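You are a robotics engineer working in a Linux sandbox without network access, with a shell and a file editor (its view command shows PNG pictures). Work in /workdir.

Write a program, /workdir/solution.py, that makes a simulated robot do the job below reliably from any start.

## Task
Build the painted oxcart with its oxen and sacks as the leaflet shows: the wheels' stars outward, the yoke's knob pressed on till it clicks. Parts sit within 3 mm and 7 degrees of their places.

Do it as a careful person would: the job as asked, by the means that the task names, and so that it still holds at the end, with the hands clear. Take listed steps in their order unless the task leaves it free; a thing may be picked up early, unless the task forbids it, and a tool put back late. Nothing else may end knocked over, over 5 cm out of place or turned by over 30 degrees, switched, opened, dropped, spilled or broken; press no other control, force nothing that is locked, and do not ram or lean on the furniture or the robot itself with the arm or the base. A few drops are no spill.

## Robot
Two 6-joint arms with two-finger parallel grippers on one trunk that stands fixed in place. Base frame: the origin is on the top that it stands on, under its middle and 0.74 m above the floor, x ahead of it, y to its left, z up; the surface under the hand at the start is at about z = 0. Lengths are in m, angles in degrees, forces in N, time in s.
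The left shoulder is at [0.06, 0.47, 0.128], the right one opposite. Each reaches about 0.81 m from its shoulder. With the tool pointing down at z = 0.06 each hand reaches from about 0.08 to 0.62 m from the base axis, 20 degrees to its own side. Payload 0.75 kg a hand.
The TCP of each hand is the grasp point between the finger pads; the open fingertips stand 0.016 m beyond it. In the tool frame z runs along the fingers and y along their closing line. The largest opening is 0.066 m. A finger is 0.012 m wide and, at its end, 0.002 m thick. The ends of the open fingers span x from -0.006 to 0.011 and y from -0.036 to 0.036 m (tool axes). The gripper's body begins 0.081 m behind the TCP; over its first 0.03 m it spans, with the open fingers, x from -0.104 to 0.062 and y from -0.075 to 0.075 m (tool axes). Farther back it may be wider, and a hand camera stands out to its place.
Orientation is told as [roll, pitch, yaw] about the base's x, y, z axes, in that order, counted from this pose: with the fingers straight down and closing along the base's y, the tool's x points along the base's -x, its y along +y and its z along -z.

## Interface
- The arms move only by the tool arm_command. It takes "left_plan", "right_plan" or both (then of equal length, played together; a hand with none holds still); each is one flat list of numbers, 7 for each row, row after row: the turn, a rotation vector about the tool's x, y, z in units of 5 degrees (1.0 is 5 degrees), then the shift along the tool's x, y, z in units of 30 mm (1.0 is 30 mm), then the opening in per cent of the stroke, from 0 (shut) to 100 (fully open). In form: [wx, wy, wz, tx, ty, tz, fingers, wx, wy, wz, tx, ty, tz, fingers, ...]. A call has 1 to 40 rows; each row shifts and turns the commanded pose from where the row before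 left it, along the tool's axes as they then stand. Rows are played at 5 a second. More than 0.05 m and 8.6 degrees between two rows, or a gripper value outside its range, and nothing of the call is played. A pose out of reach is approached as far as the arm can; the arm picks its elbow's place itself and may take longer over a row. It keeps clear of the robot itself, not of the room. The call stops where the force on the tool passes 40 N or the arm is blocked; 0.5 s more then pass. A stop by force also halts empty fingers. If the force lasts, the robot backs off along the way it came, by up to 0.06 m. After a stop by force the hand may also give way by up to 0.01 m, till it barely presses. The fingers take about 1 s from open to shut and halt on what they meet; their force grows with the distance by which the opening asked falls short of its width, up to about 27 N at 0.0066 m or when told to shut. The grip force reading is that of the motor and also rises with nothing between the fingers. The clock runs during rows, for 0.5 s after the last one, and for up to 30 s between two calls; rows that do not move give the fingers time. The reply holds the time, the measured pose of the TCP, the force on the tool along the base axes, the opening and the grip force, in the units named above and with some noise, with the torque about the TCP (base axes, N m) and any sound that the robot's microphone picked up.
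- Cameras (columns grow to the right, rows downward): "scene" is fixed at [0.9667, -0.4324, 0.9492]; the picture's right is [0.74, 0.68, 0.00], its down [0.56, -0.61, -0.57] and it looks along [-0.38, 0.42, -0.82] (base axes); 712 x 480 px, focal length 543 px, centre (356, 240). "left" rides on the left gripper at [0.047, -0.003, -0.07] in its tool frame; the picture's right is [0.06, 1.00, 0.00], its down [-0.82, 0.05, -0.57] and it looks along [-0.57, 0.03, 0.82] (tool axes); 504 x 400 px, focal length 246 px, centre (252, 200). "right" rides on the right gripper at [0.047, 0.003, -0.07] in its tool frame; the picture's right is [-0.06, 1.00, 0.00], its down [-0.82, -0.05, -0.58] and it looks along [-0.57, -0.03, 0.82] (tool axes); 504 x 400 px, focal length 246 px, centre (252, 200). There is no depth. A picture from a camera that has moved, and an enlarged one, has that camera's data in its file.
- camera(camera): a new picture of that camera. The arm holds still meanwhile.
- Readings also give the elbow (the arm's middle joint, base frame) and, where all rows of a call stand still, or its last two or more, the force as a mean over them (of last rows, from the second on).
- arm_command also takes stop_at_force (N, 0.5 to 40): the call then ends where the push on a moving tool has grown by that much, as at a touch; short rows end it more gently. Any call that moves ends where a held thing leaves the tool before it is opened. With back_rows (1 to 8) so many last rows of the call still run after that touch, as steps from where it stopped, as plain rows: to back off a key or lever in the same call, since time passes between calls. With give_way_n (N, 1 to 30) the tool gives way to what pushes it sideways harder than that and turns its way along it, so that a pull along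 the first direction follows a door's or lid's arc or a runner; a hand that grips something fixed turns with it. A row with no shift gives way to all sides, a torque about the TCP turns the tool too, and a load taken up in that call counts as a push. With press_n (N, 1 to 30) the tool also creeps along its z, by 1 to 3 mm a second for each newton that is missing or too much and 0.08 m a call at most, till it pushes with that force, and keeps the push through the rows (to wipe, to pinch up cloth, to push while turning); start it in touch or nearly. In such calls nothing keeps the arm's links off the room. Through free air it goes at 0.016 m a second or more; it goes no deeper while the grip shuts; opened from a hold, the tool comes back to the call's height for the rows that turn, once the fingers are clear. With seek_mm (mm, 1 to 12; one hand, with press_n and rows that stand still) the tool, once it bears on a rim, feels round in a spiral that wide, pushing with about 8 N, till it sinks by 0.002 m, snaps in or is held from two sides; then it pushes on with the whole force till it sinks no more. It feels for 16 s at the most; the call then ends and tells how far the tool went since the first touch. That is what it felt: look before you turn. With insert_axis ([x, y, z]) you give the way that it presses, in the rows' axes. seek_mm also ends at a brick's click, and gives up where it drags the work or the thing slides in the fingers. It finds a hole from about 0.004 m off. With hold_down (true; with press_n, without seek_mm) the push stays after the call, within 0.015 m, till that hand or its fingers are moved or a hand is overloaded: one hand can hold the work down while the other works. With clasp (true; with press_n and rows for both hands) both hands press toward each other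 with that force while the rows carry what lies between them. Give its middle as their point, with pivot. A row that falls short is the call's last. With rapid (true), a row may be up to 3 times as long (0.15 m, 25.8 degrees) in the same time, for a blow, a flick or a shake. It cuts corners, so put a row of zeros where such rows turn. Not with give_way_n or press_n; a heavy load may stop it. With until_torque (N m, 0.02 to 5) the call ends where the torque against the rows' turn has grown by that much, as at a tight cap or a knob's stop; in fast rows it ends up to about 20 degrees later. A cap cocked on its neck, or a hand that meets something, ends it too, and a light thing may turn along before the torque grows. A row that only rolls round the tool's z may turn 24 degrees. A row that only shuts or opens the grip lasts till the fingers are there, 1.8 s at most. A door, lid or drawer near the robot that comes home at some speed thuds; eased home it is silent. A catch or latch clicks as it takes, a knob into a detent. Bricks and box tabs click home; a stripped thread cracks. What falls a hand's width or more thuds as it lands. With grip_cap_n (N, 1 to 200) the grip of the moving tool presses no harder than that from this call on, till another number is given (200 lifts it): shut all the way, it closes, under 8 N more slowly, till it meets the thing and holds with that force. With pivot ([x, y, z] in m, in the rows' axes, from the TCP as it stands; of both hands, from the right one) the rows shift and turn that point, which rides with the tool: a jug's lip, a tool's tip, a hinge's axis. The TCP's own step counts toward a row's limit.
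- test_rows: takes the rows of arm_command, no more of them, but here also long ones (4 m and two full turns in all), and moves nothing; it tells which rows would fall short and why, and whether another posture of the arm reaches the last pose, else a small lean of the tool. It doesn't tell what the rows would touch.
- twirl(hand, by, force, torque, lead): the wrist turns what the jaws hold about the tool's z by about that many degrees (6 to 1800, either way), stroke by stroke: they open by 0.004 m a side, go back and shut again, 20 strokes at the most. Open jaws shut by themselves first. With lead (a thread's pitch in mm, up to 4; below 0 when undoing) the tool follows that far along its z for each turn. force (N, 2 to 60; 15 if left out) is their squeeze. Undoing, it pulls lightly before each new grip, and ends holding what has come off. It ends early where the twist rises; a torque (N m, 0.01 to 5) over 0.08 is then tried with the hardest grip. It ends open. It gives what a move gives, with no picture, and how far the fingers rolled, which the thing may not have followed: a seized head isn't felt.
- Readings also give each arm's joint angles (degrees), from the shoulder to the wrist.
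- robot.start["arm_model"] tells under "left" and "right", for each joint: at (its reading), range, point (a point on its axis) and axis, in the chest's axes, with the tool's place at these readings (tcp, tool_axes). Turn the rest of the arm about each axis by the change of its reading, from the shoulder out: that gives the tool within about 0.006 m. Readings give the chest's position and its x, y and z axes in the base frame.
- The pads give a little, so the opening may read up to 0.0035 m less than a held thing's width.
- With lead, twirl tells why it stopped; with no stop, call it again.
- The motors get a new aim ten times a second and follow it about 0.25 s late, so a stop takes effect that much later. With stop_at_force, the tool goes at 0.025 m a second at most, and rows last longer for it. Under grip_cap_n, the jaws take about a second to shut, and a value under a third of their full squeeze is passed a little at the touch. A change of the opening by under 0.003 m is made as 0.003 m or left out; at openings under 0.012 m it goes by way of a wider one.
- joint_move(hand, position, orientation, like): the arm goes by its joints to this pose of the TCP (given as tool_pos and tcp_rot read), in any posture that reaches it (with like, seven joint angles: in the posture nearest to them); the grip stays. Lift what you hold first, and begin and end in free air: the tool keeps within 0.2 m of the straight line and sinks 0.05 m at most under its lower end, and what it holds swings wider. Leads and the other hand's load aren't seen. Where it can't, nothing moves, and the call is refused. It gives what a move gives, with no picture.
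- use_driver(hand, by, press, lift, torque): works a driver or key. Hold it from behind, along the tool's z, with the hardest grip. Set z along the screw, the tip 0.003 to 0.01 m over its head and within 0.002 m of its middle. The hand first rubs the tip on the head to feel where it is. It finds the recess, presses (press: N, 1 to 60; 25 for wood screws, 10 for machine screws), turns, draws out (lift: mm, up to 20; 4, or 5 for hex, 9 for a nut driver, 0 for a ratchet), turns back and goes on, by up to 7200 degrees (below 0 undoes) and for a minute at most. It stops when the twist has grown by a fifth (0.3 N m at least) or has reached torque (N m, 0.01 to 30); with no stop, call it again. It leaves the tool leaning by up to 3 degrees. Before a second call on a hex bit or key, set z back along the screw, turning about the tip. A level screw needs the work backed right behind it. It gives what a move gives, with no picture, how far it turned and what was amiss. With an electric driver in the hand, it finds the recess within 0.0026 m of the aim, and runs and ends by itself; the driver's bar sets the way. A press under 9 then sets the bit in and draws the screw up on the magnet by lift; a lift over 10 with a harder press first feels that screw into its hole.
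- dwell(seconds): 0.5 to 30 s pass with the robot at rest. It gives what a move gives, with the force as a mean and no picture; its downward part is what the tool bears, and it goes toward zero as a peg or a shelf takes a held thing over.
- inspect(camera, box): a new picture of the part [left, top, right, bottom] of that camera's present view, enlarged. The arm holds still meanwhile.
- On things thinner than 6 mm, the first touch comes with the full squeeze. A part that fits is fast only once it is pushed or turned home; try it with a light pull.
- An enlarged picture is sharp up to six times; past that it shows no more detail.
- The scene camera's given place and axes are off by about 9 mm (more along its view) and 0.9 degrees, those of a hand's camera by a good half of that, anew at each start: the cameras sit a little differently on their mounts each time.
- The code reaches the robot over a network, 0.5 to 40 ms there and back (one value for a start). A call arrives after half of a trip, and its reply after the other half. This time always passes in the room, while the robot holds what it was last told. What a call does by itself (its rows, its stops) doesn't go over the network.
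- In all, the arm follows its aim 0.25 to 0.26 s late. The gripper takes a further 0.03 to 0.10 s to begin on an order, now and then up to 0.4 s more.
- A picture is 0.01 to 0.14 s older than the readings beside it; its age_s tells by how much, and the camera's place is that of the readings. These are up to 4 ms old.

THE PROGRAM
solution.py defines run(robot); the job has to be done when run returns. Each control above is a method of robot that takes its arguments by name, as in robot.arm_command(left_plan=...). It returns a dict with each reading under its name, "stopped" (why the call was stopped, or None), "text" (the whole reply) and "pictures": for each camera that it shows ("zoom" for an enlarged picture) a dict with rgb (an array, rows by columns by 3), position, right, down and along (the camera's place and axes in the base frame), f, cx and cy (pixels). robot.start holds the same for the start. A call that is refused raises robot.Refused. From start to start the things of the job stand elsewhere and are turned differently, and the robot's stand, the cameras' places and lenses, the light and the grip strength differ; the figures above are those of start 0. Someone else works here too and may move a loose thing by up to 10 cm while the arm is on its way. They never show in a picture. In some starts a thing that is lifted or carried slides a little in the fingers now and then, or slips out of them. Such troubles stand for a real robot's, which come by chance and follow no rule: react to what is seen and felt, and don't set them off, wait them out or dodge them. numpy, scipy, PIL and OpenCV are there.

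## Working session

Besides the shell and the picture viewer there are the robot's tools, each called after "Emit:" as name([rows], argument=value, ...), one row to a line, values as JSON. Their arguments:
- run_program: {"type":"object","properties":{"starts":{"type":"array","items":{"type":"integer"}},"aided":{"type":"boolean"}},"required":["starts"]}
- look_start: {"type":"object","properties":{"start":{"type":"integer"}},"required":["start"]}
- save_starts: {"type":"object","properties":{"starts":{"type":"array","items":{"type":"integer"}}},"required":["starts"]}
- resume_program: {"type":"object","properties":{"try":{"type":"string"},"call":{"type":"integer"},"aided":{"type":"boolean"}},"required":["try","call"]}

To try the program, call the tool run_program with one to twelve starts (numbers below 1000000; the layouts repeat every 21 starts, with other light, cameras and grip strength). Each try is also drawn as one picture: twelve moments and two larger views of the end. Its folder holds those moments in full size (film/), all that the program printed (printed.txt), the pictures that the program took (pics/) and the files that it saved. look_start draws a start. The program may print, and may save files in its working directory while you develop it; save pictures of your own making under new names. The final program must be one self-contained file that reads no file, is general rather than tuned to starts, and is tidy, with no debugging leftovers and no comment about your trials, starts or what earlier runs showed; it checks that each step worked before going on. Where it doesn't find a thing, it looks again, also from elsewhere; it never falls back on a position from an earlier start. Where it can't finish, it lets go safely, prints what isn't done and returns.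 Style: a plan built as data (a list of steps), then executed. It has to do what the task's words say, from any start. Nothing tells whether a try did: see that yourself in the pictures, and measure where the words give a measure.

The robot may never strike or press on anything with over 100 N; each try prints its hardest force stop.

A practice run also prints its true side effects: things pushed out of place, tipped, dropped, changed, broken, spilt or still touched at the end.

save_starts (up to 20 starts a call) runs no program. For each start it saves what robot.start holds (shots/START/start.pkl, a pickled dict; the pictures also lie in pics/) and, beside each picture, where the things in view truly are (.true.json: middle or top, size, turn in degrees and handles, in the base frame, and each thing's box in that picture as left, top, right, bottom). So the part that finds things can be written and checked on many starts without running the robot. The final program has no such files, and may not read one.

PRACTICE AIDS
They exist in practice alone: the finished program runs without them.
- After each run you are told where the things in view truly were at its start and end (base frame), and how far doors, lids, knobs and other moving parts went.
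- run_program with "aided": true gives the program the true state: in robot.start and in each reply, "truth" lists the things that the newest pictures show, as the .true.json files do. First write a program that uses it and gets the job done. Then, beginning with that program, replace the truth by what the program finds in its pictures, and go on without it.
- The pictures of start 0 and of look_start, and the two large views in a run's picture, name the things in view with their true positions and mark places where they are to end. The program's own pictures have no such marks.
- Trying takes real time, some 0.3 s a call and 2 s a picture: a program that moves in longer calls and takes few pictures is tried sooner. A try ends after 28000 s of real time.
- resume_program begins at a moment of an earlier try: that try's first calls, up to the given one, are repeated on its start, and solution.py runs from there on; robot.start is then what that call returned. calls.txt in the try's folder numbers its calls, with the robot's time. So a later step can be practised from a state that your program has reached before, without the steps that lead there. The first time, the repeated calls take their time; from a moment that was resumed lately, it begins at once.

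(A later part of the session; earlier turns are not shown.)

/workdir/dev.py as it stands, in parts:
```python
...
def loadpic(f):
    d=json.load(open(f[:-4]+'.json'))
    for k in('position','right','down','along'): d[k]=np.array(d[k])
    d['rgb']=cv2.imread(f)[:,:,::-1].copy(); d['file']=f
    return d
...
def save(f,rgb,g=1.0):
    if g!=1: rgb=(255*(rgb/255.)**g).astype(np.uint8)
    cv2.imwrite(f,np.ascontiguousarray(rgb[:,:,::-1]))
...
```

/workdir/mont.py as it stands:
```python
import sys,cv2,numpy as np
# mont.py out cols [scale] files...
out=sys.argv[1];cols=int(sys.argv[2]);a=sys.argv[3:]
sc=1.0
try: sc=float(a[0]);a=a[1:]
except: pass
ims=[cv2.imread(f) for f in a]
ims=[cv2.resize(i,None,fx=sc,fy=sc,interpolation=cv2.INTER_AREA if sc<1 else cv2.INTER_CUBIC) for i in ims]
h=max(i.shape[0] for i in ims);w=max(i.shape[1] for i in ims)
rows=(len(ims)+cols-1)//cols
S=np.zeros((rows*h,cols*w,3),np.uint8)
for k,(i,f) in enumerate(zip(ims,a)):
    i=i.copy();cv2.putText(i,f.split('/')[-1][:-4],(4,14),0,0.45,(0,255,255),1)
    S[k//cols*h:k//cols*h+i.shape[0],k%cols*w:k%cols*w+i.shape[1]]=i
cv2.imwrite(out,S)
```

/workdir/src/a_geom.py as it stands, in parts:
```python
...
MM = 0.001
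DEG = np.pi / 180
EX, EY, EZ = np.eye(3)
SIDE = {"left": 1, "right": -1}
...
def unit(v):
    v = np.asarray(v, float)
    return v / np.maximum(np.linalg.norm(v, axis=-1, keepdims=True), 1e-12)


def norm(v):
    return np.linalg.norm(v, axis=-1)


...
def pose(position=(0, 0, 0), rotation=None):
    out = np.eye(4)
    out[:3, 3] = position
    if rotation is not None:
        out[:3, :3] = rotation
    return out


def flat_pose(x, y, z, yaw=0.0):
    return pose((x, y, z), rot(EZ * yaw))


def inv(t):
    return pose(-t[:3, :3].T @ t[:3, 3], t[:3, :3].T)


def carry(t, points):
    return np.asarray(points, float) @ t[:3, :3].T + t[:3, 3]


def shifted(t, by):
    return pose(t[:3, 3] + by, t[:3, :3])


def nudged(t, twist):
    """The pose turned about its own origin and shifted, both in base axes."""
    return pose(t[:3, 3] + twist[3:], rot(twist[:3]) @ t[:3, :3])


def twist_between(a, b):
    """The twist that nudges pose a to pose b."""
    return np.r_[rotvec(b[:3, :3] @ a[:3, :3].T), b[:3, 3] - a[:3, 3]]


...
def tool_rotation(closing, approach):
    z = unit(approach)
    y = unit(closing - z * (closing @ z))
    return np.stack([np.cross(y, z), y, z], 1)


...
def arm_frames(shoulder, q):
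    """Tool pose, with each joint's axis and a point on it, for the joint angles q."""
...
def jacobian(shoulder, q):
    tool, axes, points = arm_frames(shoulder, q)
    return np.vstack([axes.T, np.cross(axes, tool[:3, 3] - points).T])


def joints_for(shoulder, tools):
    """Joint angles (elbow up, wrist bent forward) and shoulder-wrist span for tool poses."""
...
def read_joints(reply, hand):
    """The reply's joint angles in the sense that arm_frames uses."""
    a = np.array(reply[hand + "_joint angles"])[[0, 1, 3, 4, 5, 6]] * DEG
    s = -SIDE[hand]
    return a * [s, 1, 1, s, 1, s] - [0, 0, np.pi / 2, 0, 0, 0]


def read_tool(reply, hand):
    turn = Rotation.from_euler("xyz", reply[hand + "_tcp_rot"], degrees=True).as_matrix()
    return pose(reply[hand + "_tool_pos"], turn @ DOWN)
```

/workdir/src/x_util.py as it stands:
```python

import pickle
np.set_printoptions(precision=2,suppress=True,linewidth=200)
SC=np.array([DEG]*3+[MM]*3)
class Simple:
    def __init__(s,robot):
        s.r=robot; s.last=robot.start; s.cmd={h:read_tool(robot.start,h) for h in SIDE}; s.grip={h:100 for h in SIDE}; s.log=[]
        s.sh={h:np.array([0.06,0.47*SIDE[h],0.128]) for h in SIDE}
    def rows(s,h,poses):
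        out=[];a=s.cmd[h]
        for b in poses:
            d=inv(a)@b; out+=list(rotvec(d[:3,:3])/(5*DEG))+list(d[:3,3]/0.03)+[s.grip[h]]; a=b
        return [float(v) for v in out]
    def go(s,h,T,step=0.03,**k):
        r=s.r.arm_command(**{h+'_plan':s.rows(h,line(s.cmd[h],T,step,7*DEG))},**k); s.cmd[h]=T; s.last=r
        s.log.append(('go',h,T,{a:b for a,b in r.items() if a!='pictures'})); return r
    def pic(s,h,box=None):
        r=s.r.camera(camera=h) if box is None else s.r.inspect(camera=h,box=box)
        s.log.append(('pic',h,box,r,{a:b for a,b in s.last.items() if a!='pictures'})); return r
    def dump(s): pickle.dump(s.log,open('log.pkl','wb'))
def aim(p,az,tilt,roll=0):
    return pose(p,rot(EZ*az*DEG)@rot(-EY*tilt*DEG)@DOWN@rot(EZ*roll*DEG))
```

```bash
cd /workdir && cat > src/b_shape.py <<'E'


# ---------------------------------------------------------------- shapes (drawn in mm)

def box(x0, x1, y0, y1, z0, z1):
    return np.array(list(itertools.product((x0, x1), (y0, y1), (z0, z1))), float)


def post(x, y, half, z0, z1):
    return box(x - half, x + half, y - half, y + half, z0, z1)


def turned(profile, at=(0, 0, 0), axis=2, sides=24):
    """A solid of revolution from (height, radius) pairs."""
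    a = np.arange(sides) * 2 * np.pi / sides
    rings = [np.stack([r * np.cos(a), r * np.sin(a), h + 0 * a], 1) for h, r in profile]
    return np.roll(np.vstack(rings), axis + 1, 1) + at


def sawn(outline, half, y=0):
    """A slab across y from an (x, z) outline."""
    return np.array([(x, y + s * half, z) for x, z in outline for s in (-1, 1)], float)


def mirrored(outline):
    return list(outline) + [(-x, z) for x, z in outline]


class Shape:
    """Painted convex pieces, with what is needed to draw them and to keep clear of them."""

    def __init__(self, pieces):
        self.paints = np.array([paint for paint, _ in pieces])
        self.corners, self.faces, edges = [], [], []
        for index, (_, points) in enumerate(pieces):
            points = points * MM
            hull = ConvexHull(points)
            planes, face = np.unique(hull.equations.round(6) + 0.0, axis=0, return_inverse=True)
            self.corners.append(points[hull.vertices])
            self.faces.append(planes)
            for i, k in itertools.product(range(len(face)), range(3)):
                j = hull.neighbors[i, k]
                if i < j and planes[face[i], :3] @ planes[face[j], :3] < 0.9999:
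                    a, b = points[np.delete(hull.simplices[i], k)]
                    edges.append(np.r_[a, b, planes[face[i], :3], planes[face[j], :3], index])
        self.edges = np.array(edges)
        self.points = np.vstack(self.corners)
        self.lows = np.array([c.min(0) for c in self.corners])
        self.highs = np.array([c.max(0) for c in self.corners])
        self.middle = (self.points.min(0) + self.points.max(0)) / 2
        self.radius = norm(self.points - self.middle).max()

    def cast(self, origin, rays):
        """Depth, piece and surface normal where each ray first meets the shape."""
        depth, piece, normal = np.full(len(rays), np.inf), np.full(len(rays), -1), np.zeros((len(rays), 3))
        to = (self.lows + self.highs) / 2 - origin
        near = norm(to) ** 2 - (unit(rays) @ to.T) ** 2 < (norm(self.highs - self.lows) / 2) ** 2
        for k in np.flatnonzero(near.any(0)):
            rows, planes = np.flatnonzero(near[:, k]), self.faces[k]
            rate = rays[rows] @ planes[:, :3].T + 1e-12
            t = -(planes[:, :3] @ origin + planes[:, 3]) / rate
            entries = np.where(rate < 0, t, -np.inf)
            enter = entries.max(1)
            hit = (enter < np.where(rate > 0, t, np.inf).min(1)) & (enter > 0) & (enter < depth[rows])
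            rows = rows[hit]
            depth[rows], piece[rows], normal[rows] = enter[hit], k, planes[entries[hit].argmax(1), :3]
        return depth, piece, normal

    def clearance(self, points, far):
        """How far each point stays outside the shape, up to far."""
        out = np.full(len(points), far)
        close = np.flatnonzero(norm(points - self.middle) < self.radius + far)
        some = points[close]
        for low, high, planes in zip(self.lows, self.highs, self.faces):
            rows = close[((some > low - far) & (some < high + far)).all(1)]
            if len(rows):
                out[rows] = np.minimum(out[rows], (points[rows] @ planes[:, :3].T + planes[:, 3]).max(1))
        return out


class Body:
    """A shape at a pose in the base frame."""

    def __init__(self, name, kind, place=None, shape=None):
        self.name, self.kind, self.pose = name, kind, place
        self.shape = shape or SHAPES[kind]

    @property
    def middle(self):
        return carry(self.pose, self.shape.middle)
E
cat > tmp/pshapes.py <<'E'
PAR=dict(bed=dict(plx=154.5,ply=89.5,plz=15.4,ax=-78,dx=69.2,dy=52,dz=91.5,dzb=77.5,hx=58.7,hy=41,hh=5.5,px=126,py=5.8,pzt=89.7,pzb=78,pinx=114,sq=3.2,sqz=103,pr=2.6,bx=8,by=56,bz=61.5,az=68.5,ar=5.7,ay=89.5,ahy=81.5,ahr=2.5,fx0=21.7,fx1=116.2,fy0=21.2,fy1=59,fz=19.5),
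 wheel=dict(r=51,t=4,hr=10,hz=13,br=6.5,dr=49.5),
 stake=dict(w=8,g=3,c=4.5,h=50,ct=51.5,tw=4.5),
 side=dict(l=53.5,t=2.5,h0=41,h1=43,h2=45.8,h3=47),
 gate=dict(l=35.5,t=2.5,h0=42,h1=51,h2=57.5,h3=60),
 pin=dict(r=6,z0=16,z1=27.5,sr=1.9),
 knob=dict(r=7.3,h=16),
 tray=dict(x0=-65,x1=245,y0=-112,y1=172))
def mk(kind,p):
    class o:pass
    for k,v in p.items(): setattr(o,k,v)
    S=(-1,1)
    if kind=='bed':
        P=[('plate',box(-o.plx,o.plx,-o.ply,o.ply,0,o.plz)),('plate',box(-90,-66,-9,9,15,62)),('red',box(o.ax-o.dx,o.ax+o.dx,-o.dy,o.dy,o.dzb,o.dz)),
           ('yellow',box(o.ax+o.dx,o.px,-o.py,o.py,o.pzb,o.pzt)),('brass',post(o.pinx,0,o.sq,o.pzt,o.sqz)),('brass',turned([(o.sqz,o.pr),(109.8,o.pr),(111,1.5)],(o.pinx,0,0),sides=12)),
           ('blue',box(o.ax-o.bx,o.ax+o.bx,-o.by,o.by,o.bz,o.dzb)),('wood',turned([(-o.ay,o.ar-1.2),(1.5-o.ay,o.ar),(o.ay-1.5,o.ar),(o.ay,o.ar-1.2)],(o.ax,0,o.az),1))]
        P+=[('hole',post(o.ax+a*o.hx,b*o.hy,o.hh,o.dz,o.dz+.02)) for a in S for b in S]
        P+=[('hole',turned([(-.5,o.ahr),(0.0,o.ahr)],(o.ax,b*o.ahy,o.az+o.ar),sides=12)) for b in S]
        P+=[('plate',box(o.fx0,o.fx1,b*o.fy0,b*o.fy1,o.plz,o.fz)) for b in S]
    if kind=='wheel':
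        P=[('black',turned([(-o.t,o.r),(o.t,o.r)],sides=64)),('red',turned([(-o.t-.02,o.dr),(-o.t,o.dr)],sides=64)),('star',turned([(o.t,o.dr),(o.t+.02,o.dr)],sides=64)),('blue',turned([(o.t,o.hr),(o.hz,o.hr)])),('hole',turned([(-o.t-.04,o.br),(o.hz+.02,o.br)]))]
    if kind=='stake':
        P=[('green',post(0,0,o.c,0,o.ct)),('green',post(0,0,o.tw,-12,0))]
        P+=[('green',np.vstack([box(a*o.g,a*o.w,b*o.g,b*o.w,0,o.h-3),box(a*(o.g+1.3),a*o.w,b*(o.g+1.3),b*o.w,0,o.h)])) for a in S for b in S]
    if kind=='side': P=[('red',sawn(mirrored([(o.l,0),(o.l,o.h0),(49,o.h1),(27,o.h2),(0,o.h3)]),o.t))]
    if kind=='gate': P=[('blue',sawn(mirrored([(o.l,0),(o.l,o.h0),(30,o.h1),(17,o.h2),(0,o.h3)]),o.t))]
    if kind=='pin': P=[('yellow',turned([(o.z0,o.r),(o.z1,o.r),(30,2.5)])),('brass',turned([(0,o.sr),(o.z0,o.sr)],sides=12))]
    if kind=='knob': P=[('crimson',turned([(0,o.r),(o.h-2.5,o.r),(o.h,3.5)]))]
    if kind=='tray':
        P=[('felt',box(o.x0,o.x1,o.y0,o.y1,0,10)),('wood',box(-37,37,-8,8,10,21)),('wood',box(-48,-32,75,125,10,21)),('wood',box(-31,31,-81,-59,10,30))]
        P+=[('wood',turned([(10,13),(24,13)],(105,y,0))) for y in(-10,50)]+[('wood',turned([(10,9),(28,9)],(105,-70,0)))]
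    return Shape(P)
SHAPES={k:mk(k,v) for k,v in PAR.items()}
E
cat > src/d_see.py <<'E'


# ---------------------------------------------------------------- pictures

class Eye:
    """Where a camera stood for one or more pictures."""

    def __init__(self, place):
        self.pose = place


def camera_pose(shot):
    axes = np.stack([shot["right"], shot["down"], shot["along"]], 1)
    return pose(shot["position"], Rotation.from_matrix(axes).as_matrix())


class Picture:
    def __init__(self, shot, eye):
        self.rgb, self.eye, self.f = np.asarray(shot["rgb"]), eye, shot["f"]
        self.centre = np.array([shot["cx"], shot["cy"]]) - 0.5
        self.size = np.array(self.rgb.shape[1::-1])

    def project(self, points):
        local = carry(inv(self.eye.pose), points)
        return self.centre + self.f * local[..., :2] / np.maximum(local[..., 2:], 1e-3), local[..., 2]

    def rays(self, pixels):
        flat = (np.asarray(pixels, float) - self.centre) / self.f
        return np.concatenate([flat, np.ones_like(flat[..., :1])], -1) @ self.eye.pose[:3, :3].T

    def shows(self, pixels, margin=0):
        return ((pixels >= margin) & (pixels <= self.size - 1 - margin)).all(-1)

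    def colours(self, pixels):
        grid = np.ascontiguousarray(pixels, np.float32).reshape(len(pixels), -1, 2)
        got = cv2.remap(self.rgb, grid, None, cv2.INTER_LINEAR, borderMode=cv2.BORDER_REPLICATE)
        return got.reshape(*np.shape(pixels)[:-1], 3).astype(np.float32)

    def cast(self, pixels, bodies):
        """Depth, body number, paint and normal of what the model expects at these pixels."""
        rays = self.rays(pixels)
        depth, which = np.full(len(rays), np.inf), np.full(len(rays), -1)
        paint, normal = np.full(len(rays), "", "U8"), np.zeros((len(rays), 3))
        for number, body in enumerate(bodies):
            r = body.pose[:3, :3]
            d, piece, n = body.shape.cast(carry(inv(body.pose), self.eye.pose[:3, 3]), rays @ r)
            hit = d < depth
            depth[hit], which[hit], normal[hit] = d[hit], number, n[hit] @ r.T
            paint[hit] = body.shape.paints[piece[hit]]
        return depth, which, paint, normal


def outline(picture, body, bodies, count=260):
    """Points on the edges of a body that should show: place, outward normal, paints on both sides."""
    e = body.shape.edges
    e = e[np.isin(body.shape.paints[e[:, 12].astype(int)], TRACKED)]
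    view = carry(inv(body.pose), picture.eye.pose[:3, 3]) - e[:, :3]
    front_a, front_b = (e[:, 6:9] * view).sum(1) > 0, (e[:, 9:12] * view).sum(1) > 0
    e = e[(front_a != front_b) | (front_a & ((e[:, 6:9] * e[:, 9:12]).sum(1) < 0.5))]
    a, b = carry(body.pose, e[:, :3]), carry(body.pose, e[:, 3:6])
    lengths = np.r_[0, np.cumsum(norm(np.cross(b - a, unit(a - picture.eye.pose[:3, 3]))))]
    along = (np.arange(count * 12) + 0.5) / (count * 12) * lengths[-1]
    k = np.searchsorted(lengths, along) - 1
    points = a[k] + (b - a)[k] * ((along - lengths[k]) / np.diff(lengths)[k])[:, None]
    pixels, depth = picture.project(points)
    keep = np.flatnonzero(picture.shows(pixels, 5) & (depth > 0.02))
    if len(keep) < 3:
        return None
    spacing = lengths[-1] / (count * 12) * picture.f / np.median(depth[keep])
    keep = keep[::max(1, len(keep) // count, int(2 / spacing))]
    points, pixels, depth, k = points[keep], pixels[keep], depth[keep], k[keep]
    tangent = unit(picture.project(points + 1e-4 * unit(b - a)[k])[0] - pixels)
    normals = tangent[:, ::-1] * [1, -1]
    bodies = [body] + [other for other in bodies if other is not body]
    n = len(points)
    sides = picture.cast(np.vstack([pixels - normals * 0.05, pixels + normals * 0.05,
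                                    pixels - normals * 2.5, pixels + normals * 2.5]), bodies)
    d, which, paint, facing = (v.reshape(4, n, *v.shape[1:]) for v in sides)
    own = body.shape.paints[e[k, 12].astype(int)]
    mine = (which[:2] == 0) & (paint[:2] == own) & (np.abs(d[:2] - depth) < 0.6 * MM)
    inner, rows = np.where(mine[0], 0, 1), np.arange(n)
    outer = 1 - inner
    normals[inner == 1] *= -1
    flat = (facing[0] * facing[1]).sum(1) > 0.7
    keep = mine.any(0) & (d[:2].min(0) > depth - 0.6 * MM) & ~(flat & (paint[0] == paint[1]))
    keep &= paint[2 + inner, rows] == own
    return points[keep], normals[keep], own[keep], paint[2 + outer, rows][keep]


def find_edges(picture, points, normals, inner, outer, reach):
    """How far along its normal each expected edge truly lies (pixels), and how sure that is."""
    pixels, depth = picture.project(points)
    span = float(np.clip(reach * picture.f / np.median(depth), 2.5, 150))
    step = max(1.0, span / 40)
    half = int(span / step) + 4
    t = np.arange(-half, half + 1) * step
    across = normals[:, None, ::-1] * [1, -1]
    spots = pixels[:, None] + t[:, None] * normals[:, None]
    colour = sum(picture.colours(spots + s * across) for s in (-1.2, 0, 1.2)) / 3
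    colour = ndimage.gaussian_filter1d(colour, 0.7, axis=1)
    slope = norm(np.gradient(np.log(colour + 25), axis=1))
    score = slope ** 2 / (slope ** 2 + 0.05 ** 2) * (slope / (slope + 0.1)) ** 0.5
    for paint in np.unique(inner):
        rows = inner == paint
        like = likeness(colour[rows], paint)
        behind, ahead = np.roll(like, 2, 1), np.roll(like, -2, 1)
        same = (outer[rows] == paint)[:, None]
        score[rows] *= behind * np.where(same, ahead, 1 - 0.8 * ahead)
    peak = (slope >= np.roll(slope, 1, 1)) & (slope > np.roll(slope, -1, 1))
    score *= peak * np.exp(-0.5 * (t / span) ** 2) * (np.abs(t) <= span)
    best, rows = np.clip(score.argmax(1), 1, len(t) - 2), np.arange(len(points))
    a, b, c = slope[rows, best - 1], slope[rows, best], slope[rows, best + 1]
    fine = np.clip(0.5 * (a - c) / np.minimum(a - 2 * b + c, -1e-6), -0.5, 0.5)
    return t[best] + fine * step, score[rows, best]


def fit(sights, loose, bodies, reaches=(4, 2, 1, 0.6)):
    """Move the loose bodies and eyes till the model's edges lie on those in the pictures.

    sights: (picture, body) pairs; loose: thing -> (expected pose, spreads in degrees and mm).
    Returns for each sight the share and number of edges that agree, and each thing's covariance.
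    """
    slot = {thing: 6 * i for i, thing in enumerate(loose)}
    scale = np.array([DEG] * 3 + [MM] * 3)
    for reach in reaches:
        found = {}
        for picture, body in sights:
            seen = outline(picture, body, bodies)
            if seen is not None and len(seen[0]) >= 3:
                offset, sure = find_edges(picture, *seen, reach * MM)
                target = (picture.project(seen[0])[0] * seen[1]).sum(1) + offset
                found[picture, body] = carry(inv(body.pose), seen[0]), seen[1], target, sure
        for softness in (0.8, 0.5, 0.3, 0.2, 0.2):
            h, g = np.zeros((6 * len(slot),) * 2), np.zeros(6 * len(slot))
            agree = {sight: (0.0, 0) for sight in sights}
            for thing, (expected, spread) in loose.items():
                at = slice(slot[thing], slot[thing] + 6)
                h[at, at] = np.diag((scale * spread) ** -2.0)
                g[at] = h[at, at] @ twist_between(thing.pose, expected)
            for (picture, body), (local, normals, target, sure) in found.items():
                points = carry(body.pose, local)
                pixels, depth = picture.project(points)
                miss = target - (pixels * normals).sum(1)
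                zoom = picture.f / np.maximum(depth, 0.02)
                pull = np.c_[normals, -((pixels - picture.centre) * normals).sum(1) / picture.f]
                pull = zoom[:, None] * pull @ picture.eye.pose[:3, :3].T
                noise = np.hypot(0.5, 0.15 * MM * zoom)
                weight = sure / (1 + (miss / np.maximum(noise * 1.5, softness * reach * MM * zoom)) ** 2) ** 2
                weight /= noise ** 2 * (1 + len(miss) / 25)
                j = np.zeros((len(miss), len(g)))
                for thing, sign in ((body, 1), (picture.eye, -1)):
                    if thing in slot:
                        arm = points - thing.pose[:3, 3]
                        j[:, slot[thing]:slot[thing] + 6] = sign * np.c_[np.cross(arm, pull), pull]
                h += j.T @ (j * weight[:, None])
                g += j.T @ (weight * miss)
                agree[picture, body] = float(np.mean((sure > 0.1) & (np.abs(miss) < 3 * noise))), len(miss)
            change = np.linalg.solve(h, g)
            for thing, at in slot.items():
                thing.pose = nudged(thing.pose, change[at:at + 6])
    covariance = np.linalg.inv(h)
    return agree, {thing: covariance[at:at + 6, at:at + 6] for thing, at in slot.items()}
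E
cat > src/x_draw.py <<'E'

def overlay(picture,show,bodies,k=1,g=0.8,count=900):
    im=(255*(picture.rgb/255.)**g).astype(np.uint8)
    im=cv2.resize(im,None,fx=k,fy=k,interpolation=cv2.INTER_CUBIC)
    for b in show:
        s=outline(picture,b,bodies,count)
        if s is None: continue
        for u in (picture.project(s[0])[0]+.5)*k-.5:
            im[int(round(u[1])),int(round(u[0]))]=(0,255,255)
    return im
def subpic(p,X,r):
    u,d=p.project(np.array(X,float));h=int(r*p.f/d);a=np.maximum((u-h).astype(int),0)
    return Picture(dict(rgb=np.ascontiguousarray(p.rgb[a[1]:a[1]+2*h,a[0]:a[0]+2*h]),f=p.f,cx=p.centre[0]+.5-a[0],cy=p.centre[1]+.5-a[1]),p.eye)
E
cat > tmp/f1.py <<'E'
import sys; sys.path.insert(0,'/workdir')
from dev import *
for f in ('src/a_geom.py','src/b_shape.py','tmp/pshapes.py','src/d_see.py','src/x_util.py','src/x_draw.py'): exec(open(f).read())
TRACKED=['red','yellow','blue','green','hole','black','star','crimson','felt','plate','wood','brass']
def likeness(c,paint):
    hsv=cv2.cvtColor(c.reshape(-1,1,3)/255,cv2.COLOR_RGB2HSV).reshape(c.shape);h,s,v=np.moveaxis(hsv,-1,0)
    H=dict(red=(12,9,.4,.25),yellow=(46,9,.3,.25),blue=(215,25,.3,.05),green=(145,30,.3,.05),crimson=(355,12,.5,.15))
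    if paint not in H: return 0*h+.6
    a=H[paint];return 1.*((np.abs((h-a[0]+180)%360-180)<a[1])&(s>a[2])&(v>a[3]))
def truthbodies(T):
    B=[]
    for t in T:
        c=t['centre'];y=t['yaw']*DEG;n=t['name']
        if n=='oxcart bed':B.append(Body(n,'bed',flat_pose(c[0],c[1],0,y-np.pi/2)))
        if n=='cart side':B.append(Body(n,'side',flat_pose(c[0],c[1],.01,y)))
        if n=='cart gate':B.append(Body(n,'gate',flat_pose(c[0],c[1],.01,y)))
        if n=='grooved stake':B.append(Body(n,'stake',flat_pose(c[0],c[1],.024,y)))
        if n=='linchpin':B.append(Body(n,'pin',flat_pose(c[0],c[1],t['foot_top_z'][0],y)))
        if n=='oxcart wheel':
            z=np.array([np.cos(y),np.sin(y),0]);z*=np.sign(z[1]*c[1])
            B.append(Body(n,'wheel',pose(c-z*.0045,tool_rotation(EZ,z))))
    return B
if __name__=='__main__':
  for s in (18,3,0):
    d=pickle.load(open(f'tmp/st{s}.pkl','rb'));eye=Eye(camera_pose(d));p=Picture(d,eye)
    nom=camera_pose(loadpic(f'shots/{s}/pics/000_scene.png'))
    B=truthbodies(json.load(open(f'shots/{s}/pics/000_scene.true.json'))['things'])
    t=time.time()
    a,_=fit([(p,b) for b in B],{eye:(nom,[2,2,2,30,30,30])},B,(12,12,8,8,6,4,2,1))
    print(s,twist_between(nom,eye.pose)/SC,[round(v[0],2) for v in a.values()],time.time()-t)
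    if s==18:
        im=overlay(p,B,B);save('tmp/a.png',cv2.resize(im[140*6:380*6,90*6:520*6],None,fx=.7,fy=.7,interpolation=cv2.INTER_AREA))
    for b in B:
        o=b.pose.copy();a,_=fit([(p,b)],{b:(o,[.1,.1,2,10,10,.01])},B,(6,4,2,1,1));print(b.kind,twist_between(o,b.pose)[2:5]/SC[2:5],list(a.values()))
E
python3 tmp/f1.py
```

```text
18 [-0.35 -0.67  0.47 -9.9  10.23  4.62] [0.35, 0.69, 0.83, 0.46, 0.73, 0.61, 0.58, 0.5, 0.73, 0.73, 0.67, 0.48, 0.7] 0.4035186767578125
bed [-0.68  3.15  0.71] [(0.42105263157894735, 190)]
wheel [1.17 0.17 0.17] [(0.76, 150)]
pin [ 0.06  0.51 -0.64] [(0.9401197604790419, 167)]
stake [-0.09 -1.17  0.25] [(0.8095238095238095, 105)]
stake [-0.1  -1.11  1.1 ] [(0.8155339805825242, 103)]
side [-0.33  0.68 -0.  ] [(0.7269230769230769, 260)]
gate [ 0.94  0.4  -0.91] [(0.7153846153846154, 260)]
wheel [3.51 0.42 0.22] [(0.9626865671641791, 134)]
pin [-0.03 -0.05 -0.5 ] [(0.7924528301886793, 106)]
stake [ 0.16  0.53 -1.26] [(0.75, 116)]
stake [ 0.12  1.3  -1.48] [(0.7478260869565218, 115)]
side [-1.2   0.11  0.79] [(0.5576923076923077, 260)]
gate [ 0.27  0.68 -0.81] [(0.680628272251309, 191)]
3 [ 0.2   0.78 -0.88  2.87  5.57 -2.2 ] [0.41, 0.72, 0.0, 0.8, 0.73, 0.7, 0.7, 0.61, 0.44, 0.7, 0.58, 0.7, 0.5] 0.3618159294128418
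bed [ 0.2   2.   -0.38] [(0.5, 188)]
wheel [ 0.31  0.02 -0.37] [(0.7307692307692307, 156)]
pin [0. 0. 0.] [(0.0, 34)]
stake [-0.06  0.03  0.09] [(0.8017241379310345, 116)]
stake [ 0.07 -0.04 -0.05] [(0.7310924369747899, 119)]
side [0.37 0.05 0.29] [(0.7142857142857143, 259)]
gate [-0.5  -0.1   0.34] [(0.7153846153846154, 260)]
wheel [-0.92 -0.42 -0.07] [(0.819047619047619, 105)]
pin [-0.01  0.68  0.83] [(0.5913978494623656, 93)]
stake [ 0.09  0.11 -0.07] [(0.6890756302521008, 119)]
stake [ 0.04 -0.47 -0.07] [(0.6, 115)]
side [-0.13  0.19  0.1 ] [(0.6640926640926641, 259)]
gate [-0.65  0.17  0.88] [(0.5813953488372093, 258)]
0 [-0.52  0.03  0.14  3.8   6.72 -5.48] [0.42, 0.73, 0.53, 0.47, 0.47, 0.71, 0.58, 0.63, 0.64, 0.76, 0.7, 0.61, 0.68] 0.3670487403869629
bed [0.02 2.97 0.34] [(0.4540540540540541, 185)]
wheel [-1.09  0.63  0.54] [(0.8761904761904762, 105)]
pin [ 0.03  0.28 -0.09] [(0.5, 96)]
stake [-0.05  0.1  -0.06] [(0.45901639344262296, 122)]
stake [ 0.22  0.06 -0.02] [(0.472, 125)]
side [-0.04  0.12  0.01] [(0.7093023255813954, 258)]
gate [ 0.11 -0.24 -0.31] [(0.583011583011583, 259)]
wheel [-1.56 -0.65  0.9 ] [(0.8125, 144)]
pin [0.03 0.21 0.4 ] [(0.6753246753246753, 77)]
stake [-0.03 -0.05  0.35] [(0.8130841121495327, 107)]
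stake [-0.24 -0.47  0.45] [(0.7383177570093458, 107)]
side [-0.79  0.05 -0.55] [(0.6988416988416989, 259)]
gate [0.5  0.12 0.07] [(0.6346153846153846, 260)]
```

View /workdir/tmp/a.png

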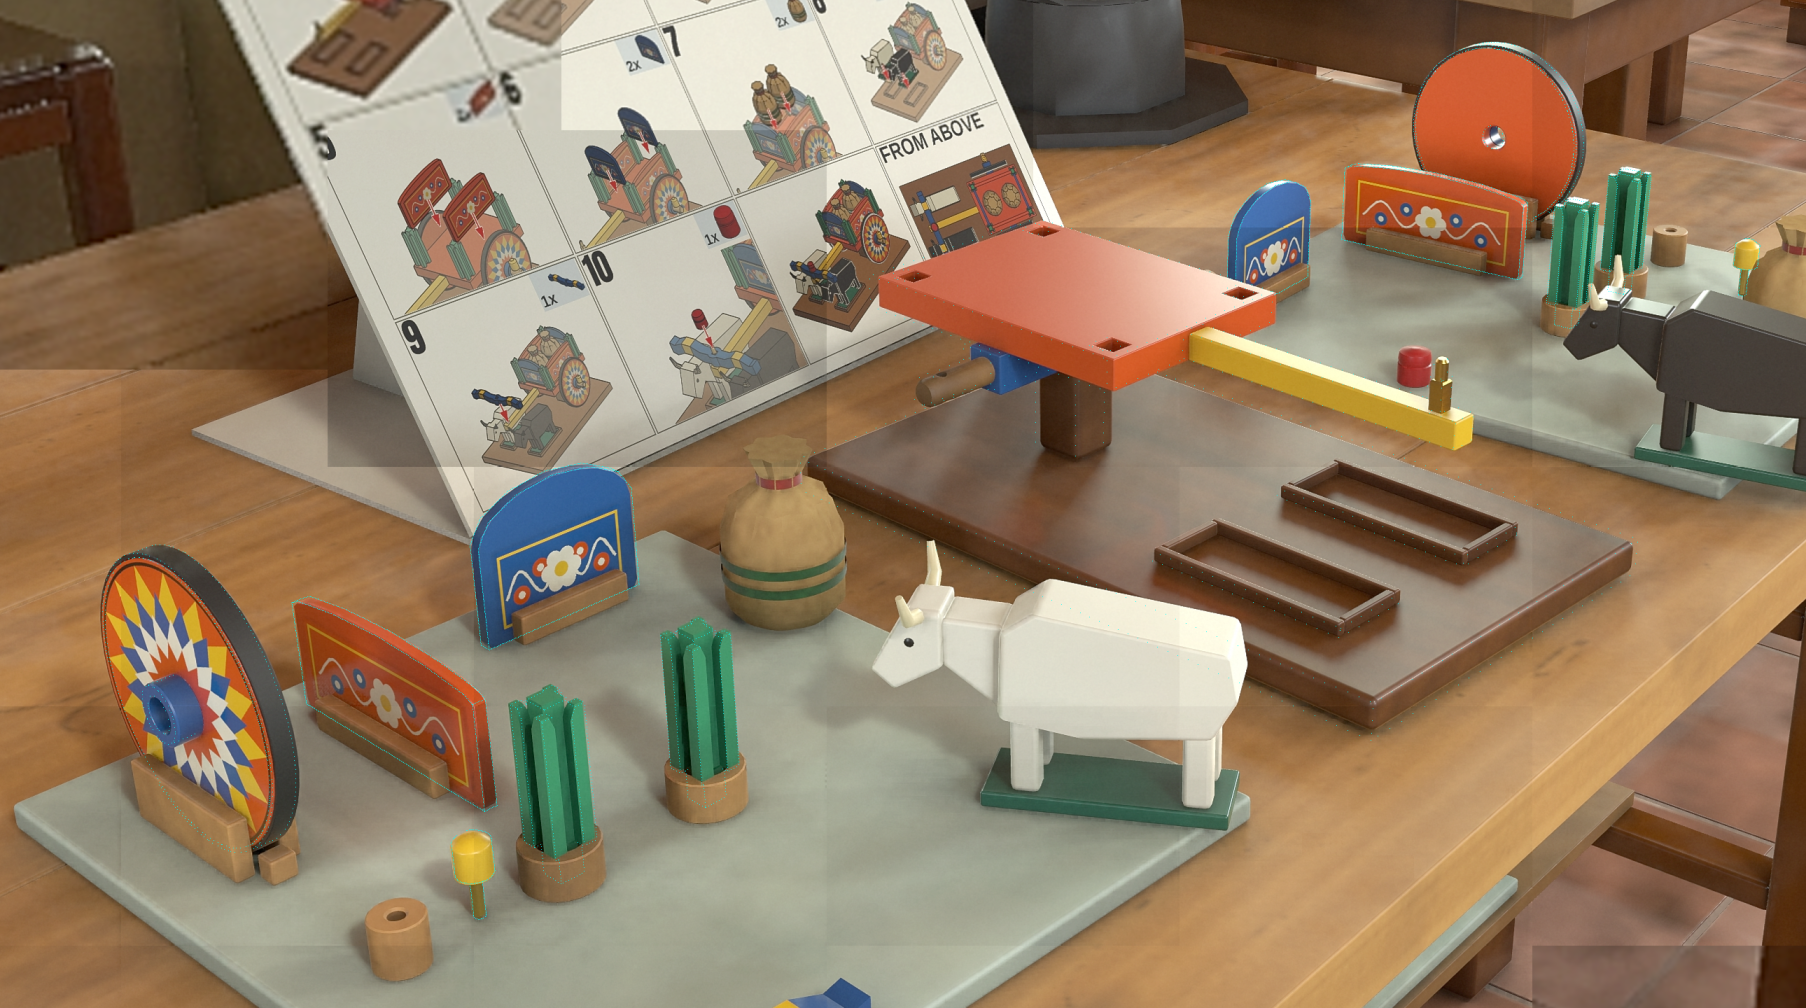

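```bash
cd /workdir && cat > tmp/e2.py <<'E'
def run(robot):
    import sys
    sys.stdout=open('out.txt','w',buffering=1)
    s=Simple(robot);t=time.time()
    rng=np.random.default_rng(1)
    park={h:aim([0.25,0.62*SIDE[h],0.28],30*SIDE[h],0) for h in SIDE}
    for h in SIDE: s.go(h,park[h])
    r=s.pic('scene');p=Picture(r['pictures']['scene'],Eye(camera_pose(r['pictures']['scene'])));truth=r['truth']
    C=p.project([[x,y,z] for x in (0.3,0.75) for y in (-0.5,0.55) for z in (0,0.1)])[0]
    hull=cv2.convexHull(C.astype(np.float32))
    for y in range(0,401,66):
        for x in range(0,594,98):
            if cv2.pointPolygonTest(hull,(x+59.,y+40.),True)>-25: s.pic('scene',[x,y,x+118.67,y+80])
    for h in SIDE:
        n=0
        for y in (0.45,0.4,0.35,0.3,0.3,0.25,0.2,0.15,0.12,0.1,0.1,0.08,0.08,0.05,0.05,0.1,0.2,0.3):
            while True:
                P=np.array([rng.uniform(0.36,0.5),y*SIDE[h],rng.uniform(0.17,0.24)])
                az=np.arctan2(P[1]-s.sh[h][1],P[0]-.06)/DEG+rng.uniform(-40,40)
                T=aim(P,az,rng.uniform(-10,45 if y<.15 else 20),rng.uniform(-30,30))
                if joints_for(s.sh[h],T)[1]<0.58:break
            s.go(h,T);s.pic(h);s.pic(h,[126,0,378,200]);n+=1
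            if n%4==0:
                u=p.project(carry(T,[0,0,-0.06]))[0];u=np.clip(u,[119,80],[592,400]);s.pic('scene',[u[0]-119,u[1]-80,u[0]+119,u[1]+80])
        s.go(h,park[h])
    s.dump();print(time.time()-t)
    h='left';T=aim([0.42,0.08,0.18],-45,25);r=s.go(h,T);q0=joints_for(s.sh[h],T)[0]
    for j,w in ((0,.25),(1,1.2),(2,.6),(3,.5),(4,.5),(5,.5)):
        q=q0.copy();q[j]+=3*DEG;r=s.go(h,arm_frames(s.sh[h],q)[0]);A=read_tool(r,h);J=jacobian(s.sh[h],q)[3:,j];qa=read_joints(r,h)
        o=[]
        for d in [.05]*8+[-w*1.4]+[-w*.15]*8:
            q[j]+=d*DEG;r=s.go(h,arm_frames(s.sh[h],q)[0]);o.append([(q[j]-q0[j])/DEG-3,(read_joints(r,h)-q)[j]/DEG,(read_tool(r,h)-A)[:3,3]@J/(J@J+1e-6)/DEG])
            if j<3 and len(o) in (1,8,13,17): s.pic(h)
        print('joint',j);print(np.array(o).T)
    # a light sideways touch on the deck: is the jig loose?
    c=truth[0]['centre'];B=flat_pose(c[0],c[1],0,truth[0]['yaw']*DEG-np.pi/2)
    s.grip[h]=0;P=carry(B,[-0.12 if B[0,0]>0 else -0.03,0,0]);T=aim([P[0],P[1]+0.09,0.16],-45,40);s.go(h,T)
    T=aim([P[0],P[1]+0.09,0.085],-45,40);r=s.go(h,T)
    f0=np.array(r['left_wrist_force'])
    for k in range(12):
        T=shifted(T,[-0.002,-0.004,0]);r=s.go(h,T);x=s.pic('scene')['truth'][0]
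        print(twist_between(T,read_tool(r,h))/SC,r['left_wrist_force'],r['stopped'],x['centre'],x['yaw'])
        if r['stopped'] or norm(np.array(x['centre'])-c)>0.002 or abs(read_joints(r,h)-joints_for(s.sh[h],T)[0])[0]>2.0*DEG:break
    s.go(h,shifted(T,[0.01,0.04,0]));s.go(h,shifted(T,[0,0.04,0.1]))
    s.dump();print(time.time()-t)
E
cat src/a_geom.py src/d_see.py src/x_util.py tmp/e2.py > solution.py
```

```text
(no output)
```

Emit:
run_program(starts=[14,17,9,12], aided=true)

```text
start 14: the program ran to its end; ended at 174 s after 294 calls; force stops 0; side effects: none; picture: runs/006_start14/film.png
truly, at the start (base frame, m): oxcart bed middle [0.471, -0.019, 0.056], turned -79.0 degrees; oxcart wheel middle [0.402, -0.409, 0.061], turned -93.0 degrees; linchpin middle [0.558, -0.393, 0.025], turned -52.0 degrees; grooved stake middle [0.508, -0.347, 0.045], turned 89.0 degrees; grooved stake middle [0.508, -0.287, 0.045], turned 89.0 degrees; cart side middle [0.403, -0.335, 0.034], turned 179.0 degrees; cart gate middle [0.364, -0.235, 0.04], turned 89.0 degrees; toy coffee sack middle [0.439, -0.231, 0.044], turned 89.0 degrees; white ox middle [0.55, -0.198, 0.05], turned -82.0 degrees; oxcart wheel middle [0.412, 0.414, 0.061], turned -88.0 degrees; linchpin middle [0.402, 0.259, 0.025], turned -109.0 degrees; grooved stake middle [0.518, 0.352, 0.045], turned 91.0 degrees; grooved stake middle [0.518, 0.292, 0.045], turned 91.0 degrees; cart side middle [0.413, 0.341, 0.034], turned -179.0 degrees; cart gate middle [0.374, 0.24, 0.04], turned 91.0 degrees; toy coffee sack middle [0.478, 0.243, 0.044], turned 84.0 degrees
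truly, at the end (base frame, m): oxcart bed middle [0.472, -0.02, 0.056], turned -80.0 degrees; oxcart wheel middle [0.402, -0.409, 0.061], turned -93.0 degrees; linchpin middle [0.558, -0.393, 0.025], turned -52.0 degrees; grooved stake middle [0.508, -0.347, 0.045], turned 89.0 degrees; grooved stake middle [0.508, -0.287, 0.045], turned 89.0 degrees; cart side middle [0.403, -0.335, 0.034], turned 179.0 degrees; cart gate middle [0.364, -0.235, 0.04], turned 89.0 degrees; toy coffee sack middle [0.439, -0.231, 0.044], turned 89.0 degrees; white ox middle [0.55, -0.198, 0.05], turned -82.0 degrees; oxcart wheel middle [0.412, 0.414, 0.061], turned -88.0 degrees; linchpin middle [0.402, 0.259, 0.025], turned -109.0 degrees; grooved stake middle [0.518, 0.352, 0.045], turned 91.0 degrees; grooved stake middle [0.518, 0.292, 0.045], turned 91.0 degrees; cart side middle [0.413, 0.341, 0.034], turned -179.0 degrees; cart gate middle [0.374, 0.24, 0.04], turned 91.0 degrees; toy coffee sack middle [0.478, 0.243, 0.044], turned 84.0 degrees

start 17: the program ran to its end; ended at 163 s after 270 calls; force stops 0; side effects: none; picture: runs/006_start17/film.png
truly, at the start (base frame, m): oxcart bed middle [0.503, 0.015, 0.056], turned 93.0 degrees; oxcart wheel middle [0.415, -0.409, 0.061], turned -92.0 degrees; linchpin middle [0.328, -0.315, 0.015], turned 62.0 degrees; grooved stake middle [0.52, -0.345, 0.045], turned 90.0 degrees; grooved stake middle [0.52, -0.285, 0.045], turned 90.0 degrees; cart side middle [0.415, -0.335, 0.034], turned -180.0 degrees; cart gate middle [0.375, -0.235, 0.04], turned 90.0 degrees; toy coffee sack middle [0.431, -0.271, 0.044], turned -161.0 degrees; white ox middle [0.613, -0.242, 0.05], turned 134.0 degrees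; oxcart wheel middle [0.422, 0.415, 0.061], turned -90.0 degrees; linchpin middle [0.518, 0.38, 0.025], turned 91.0 degrees; grooved stake middle [0.526, 0.349, 0.045], turned 89.0 degrees; grooved stake middle [0.524, 0.289, 0.045], turned 89.0 degrees; cart side middle [0.42, 0.342, 0.034], turned 179.0 degrees; cart gate middle [0.378, 0.243, 0.04], turned 89.0 degrees; toy coffee sack middle [0.467, 0.175, 0.044], turned -109.0 degrees
truly, at the end (base frame, m): oxcart bed middle [0.462, -0.032, 0.056], turned 94.0 degrees; oxcart wheel middle [0.415, -0.409, 0.061], turned -92.0 degrees; grooved stake middle [0.52, -0.345, 0.045], turned 90.0 degrees; grooved stake middle [0.52, -0.285, 0.045], turned 90.0 degrees; cart side middle [0.415, -0.335, 0.034], turned -180.0 degrees; cart gate middle [0.375, -0.235, 0.04], turned 90.0 degrees; toy coffee sack middle [0.431, -0.271, 0.044], turned -161.0 degrees; white ox middle [0.613, -0.242, 0.05], turned 134.0 degrees; oxcart wheel middle [0.422, 0.415, 0.061], turned -90.0 degrees; linchpin middle [0.518, 0.38, 0.025], turned 91.0 degrees; grooved stake middle [0.526, 0.349, 0.045], turned 89.0 degrees; grooved stake middle [0.524, 0.289, 0.045], turned 89.0 degrees; cart side middle [0.42, 0.342, 0.034], turned 179.0 degrees; cart gate middle [0.378, 0.243, 0.04], turned 89.0 degrees; toy coffee sack middle [0.467, 0.175, 0.044], turned -109.0 degrees; black ox middle [0.609, 0.216, 0.05], turned 29.0 degrees

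start 9: the program ran to its end; ended at 169 s after 288 calls; force stops 0; side effects: none; picture: runs/006_start9/film.png
truly, at the start (base frame, m): oxcart bed middle [0.532, -0.032, 0.056], turned 88.0 degrees; oxcart wheel middle [0.437, -0.399, 0.061], turned -95.0 degrees; linchpin middle [0.385, -0.358, 0.025], turned 88.0 degrees; grooved stake middle [0.547, -0.344, 0.045], turned 85.0 degrees; grooved stake middle [0.552, -0.284, 0.045], turned 85.0 degrees; cart side middle [0.443, -0.326, 0.034], turned 175.0 degrees; cart gate middle [0.411, -0.223, 0.04], turned 85.0 degrees; toy coffee sack middle [0.475, -0.246, 0.044], turned 118.0 degrees; white ox middle [0.655, -0.268, 0.05], turned -17.0 degrees; oxcart wheel middle [0.465, 0.409, 0.061], turned -88.0 degrees; linchpin middle [0.636, 0.408, 0.025], turned 84.0 degrees; grooved stake middle [0.57, 0.345, 0.045], turned 90.0 degrees; grooved stake middle [0.57, 0.285, 0.045], turned 90.0 degrees; cart side middle [0.465, 0.335, 0.034], turned -180.0 degrees; cart gate middle [0.425, 0.235, 0.04], turned 90.0 degrees; toy coffee sack middle [0.499, 0.209, 0.044], turned 128.0 degrees
truly, at the end (base frame, m): oxcart bed middle [0.532, -0.035, 0.056], turned 89.0 degrees; oxcart wheel middle [0.437, -0.399, 0.061], turned -95.0 degrees; linchpin middle [0.385, -0.358, 0.025], turned 88.0 degrees; grooved stake middle [0.547, -0.344, 0.045], turned 85.0 degrees; grooved stake middle [0.552, -0.284, 0.045], turned 85.0 degrees; cart side middle [0.443, -0.326, 0.034], turned 175.0 degrees; cart gate middle [0.411, -0.223, 0.04], turned 85.0 degrees; toy coffee sack middle [0.475, -0.246, 0.044], turned 118.0 degrees; white ox middle [0.655, -0.268, 0.05], turned -17.0 degrees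; oxcart wheel middle [0.465, 0.409, 0.061], turned -88.0 degrees; linchpin middle [0.636, 0.408, 0.025], turned 84.0 degrees; grooved stake middle [0.57, 0.345, 0.045], turned 90.0 degrees; grooved stake middle [0.57, 0.285, 0.045], turned 90.0 degrees; cart side middle [0.465, 0.335, 0.034], turned -180.0 degrees; cart gate middle [0.425, 0.235, 0.04], turned 90.0 degrees; toy coffee sack middle [0.499, 0.209, 0.044], turned 128.0 degrees

start 12: the program ran to its end; ended at 167 s after 289 calls; force stops 0; side effects: none; picture: runs/006_start12/film.png
truly, at the start (base frame, m): oxcart bed middle [0.498, 0.082, 0.056], turned 92.0 degrees; oxcart wheel middle [0.391, -0.352, 0.061], turned -95.0 degrees; linchpin middle [0.496, -0.356, 0.027], turned 86.0 degrees; grooved stake middle [0.501, -0.296, 0.045], turned 86.0 degrees; grooved stake middle [0.505, -0.237, 0.045], turned 86.0 degrees; cart side middle [0.397, -0.279, 0.034], turned 176.0 degrees; cart gate middle [0.364, -0.176, 0.04], turned 86.0 degrees; toy coffee sack middle [0.445, -0.202, 0.044], turned 72.0 degrees; white ox middle [0.583, -0.137, 0.05], turned -9.0 degrees; oxcart wheel middle [0.387, 0.455, 0.061], turned -76.0 degrees; linchpin middle [0.585, 0.499, 0.025], turned -118.0 degrees; grooved stake middle [0.504, 0.419, 0.045], turned 104.0 degrees; grooved stake middle [0.518, 0.361, 0.045], turned 104.0 degrees; cart side middle [0.404, 0.384, 0.034], turned -166.0 degrees; cart gate middle [0.389, 0.277, 0.04], turned 104.0 degrees; toy coffee sack middle [0.532, 0.192, 0.025], turned -56.0 degrees
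truly, at the end (base frame, m): oxcart bed middle [0.497, 0.079, 0.056], turned 93.0 degrees; oxcart wheel middle [0.391, -0.352, 0.061], turned -95.0 degrees; linchpin middle [0.496, -0.356, 0.027], turned 86.0 degrees; grooved stake middle [0.501, -0.296, 0.045], turned 86.0 degrees; grooved stake middle [0.505, -0.237, 0.045], turned 86.0 degrees; cart side middle [0.397, -0.279, 0.034], turned 176.0 degrees; cart gate middle [0.364, -0.176, 0.04], turned 86.0 degrees; toy coffee sack middle [0.445, -0.202, 0.044], turned 72.0 degrees; white ox middle [0.583, -0.137, 0.05], turned -9.0 degrees; oxcart wheel middle [0.387, 0.455, 0.061], turned -76.0 degrees; linchpin middle [0.585, 0.499, 0.025], turned -118.0 degrees; grooved stake middle [0.504, 0.419, 0.045], turned 104.0 degrees; grooved stake middle [0.518, 0.361, 0.045], turned 104.0 degrees; cart side middle [0.404, 0.384, 0.034], turned -166.0 degrees; cart gate middle [0.389, 0.277, 0.04], turned 104.0 degrees; toy coffee sack middle [0.529, 0.19, 0.025], turned -14.0 degrees
```

```bash
cd /workdir && ls runs; cat runs/006_start17/out.txt; tail -n 9 runs/006_start9/out.txt; tail -qn1 runs/006_*/out.txt
```

```text
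002_start1
003_start13
004_start0
004_start18
004_start3
005_start1
005_start9
006_start12
006_start14
006_start17
006_start9
98.95832562446594
joint 0
[[ 0.05  0.1   0.15  0.2   0.25  0.3   0.35  0.4   0.05  0.01 -0.03 -0.06 -0.1  -0.14 -0.18 -0.21 -0.25]
 [-0.13 -0.18 -0.03 -0.08 -0.13 -0.18 -0.23 -0.18  0.17  0.21  0.25  0.19  0.22  0.26  0.3   0.24  0.27]
 [ 0.18  0.2   0.32  0.33  0.33  0.36  0.4   0.48  0.46  0.43  0.43  0.4   0.4   0.4   0.36  0.28  0.25]]
joint 1
[[ 0.05  0.1   0.15  0.2   0.25  0.3   0.35  0.4  -1.28 -1.46 -1.64 -1.82 -2.   -2.18 -2.36 -2.54 -2.72]
 [-0.85 -0.8  -0.55 -0.6  -0.65 -0.7  -0.75 -0.8   0.88  1.06  1.24  1.42  1.5   1.68  1.46  1.54  1.42]
 [ 0.07  0.08  0.39  0.39  0.4   0.4   0.38  0.38  0.37  0.33  0.35  0.33  0.3   0.29 -0.17 -0.17 -0.52]]
joint 2
[[ 0.05  0.1   0.15  0.2   0.25  0.3   0.35  0.4  -0.44 -0.53 -0.62 -0.71 -0.8  -0.89 -0.98 -1.07 -1.16]
 [-0.54 -0.29 -0.24 -0.09 -0.14 -0.19 -0.24 -0.29  0.15 -0.06 -0.07  0.02  0.11 -0.    0.09 -0.02 -0.03]
 [ 0.05  0.26  0.3   0.3   0.28  0.42  0.42  0.42  0.12 -0.19 -0.3  -0.3  -0.3  -0.47 -0.48 -0.61 -0.76]]
joint 3
[[ 0.05  0.1   0.15  0.2   0.25  0.3   0.35  0.4  -0.3  -0.37 -0.45 -0.52 -0.6  -0.67 -0.75 -0.83 -0.9 ]
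 [-0.3  -0.35 -0.4  -0.45 -0.5  -0.55 -0.6  -0.65 -0.05  0.02  0.1   0.17  0.25 -0.38 -0.3  -0.23 -0.15]
 [ 0.12  0.12  0.12  0.12  0.12  0.12  0.12  0.12  0.11  0.09  0.09 -0.06 -0.06 -0.74 -0.77 -0.77 -0.77]]
joint 4
[[ 0.05  0.1   0.15  0.2   0.25  0.3   0.35  0.4  -0.3  -0.38 -0.45 -0.53 -0.6  -0.67 -0.75 -0.82 -0.9 ]
 [-0.19 -0.24 -0.29 -0.34 -0.39 -0.44  0.01  0.06  0.06  0.03  0.11  0.08  0.16  0.23  0.31  0.38  0.46]
 [ 0.17  0.17  0.17  0.17  0.14  0.14  0.72  0.78  0.12 -0.03 -0.03 -0.02 -0.02 -0.03 -0.04 -0.1  -0.17]]
joint 5
[[ 0.05  0.1   0.15  0.2   0.25  0.3   0.35  0.4  -0.3  -0.38 -0.45 -0.52 -0.6  -0.67 -0.75 -0.82 -0.9 ]
 [-0.07 -0.12 -0.17 -0.22 -0.27 -0.32  0.03 -0.02  0.28  0.35  0.43  0.5   0.28  0.35  0.43  0.5   0.58]
 [-0.   -0.   -0.   -0.   -0.   -0.   -0.   -0.   -0.   -0.   -0.   -0.   -0.   -0.   -0.   -0.   -0.  ]]
[-0.58 -0.27  0.51  2.24 -0.12  7.1 ] [-0.6, 2.0, 2.9] None [0.462, -0.032, 0.056] 94.0
169.3765001296997
[-0.47  0.18  0.41 -0.47  2.41  3.7 ] [-7.1, 11.1, -1.3] None [0.532, -0.032, 0.056] 88.0
[-0.47  0.18  0.31 -0.17  2.61  3.3 ] [-6.6, 10.6, -1.3] None [0.532, -0.032, 0.056] 88.0
[-0.4   0.25  0.31 -0.87  2.11  3.8 ] [-6.4, 11.0, -1.5] None [0.532, -0.032, 0.056] 88.0
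[-0.47  0.18  0.31  0.13  2.61  5.1 ] [-5.9, 11.3, -0.7] None [0.532, -0.032, 0.056] 88.0
[-0.4   0.25  0.31 -0.17  1.61  4.3 ] [-6.4, 11.3, -0.5] None [0.532, -0.032, 0.056] 88.0
[-0.4   0.25  0.31 -0.97  2.11  4.3 ] [-7.1, 11.8, 0.0] None [0.532, -0.032, 0.056] 88.0
[-0.15  0.29  0.54  1.43  5.11  4.1 ] [-8.7, 15.8, 0.2] None [0.532, -0.032, 0.056] 88.0
[-0.22  0.21  0.74  3.13  5.01  3.8 ] [-8.4, 17.1, 0.0] None [0.532, -0.035, 0.056] 89.0
175.21017146110535
172.1739535331726
182.29337668418884
169.3765001296997
175.21017146110535
```

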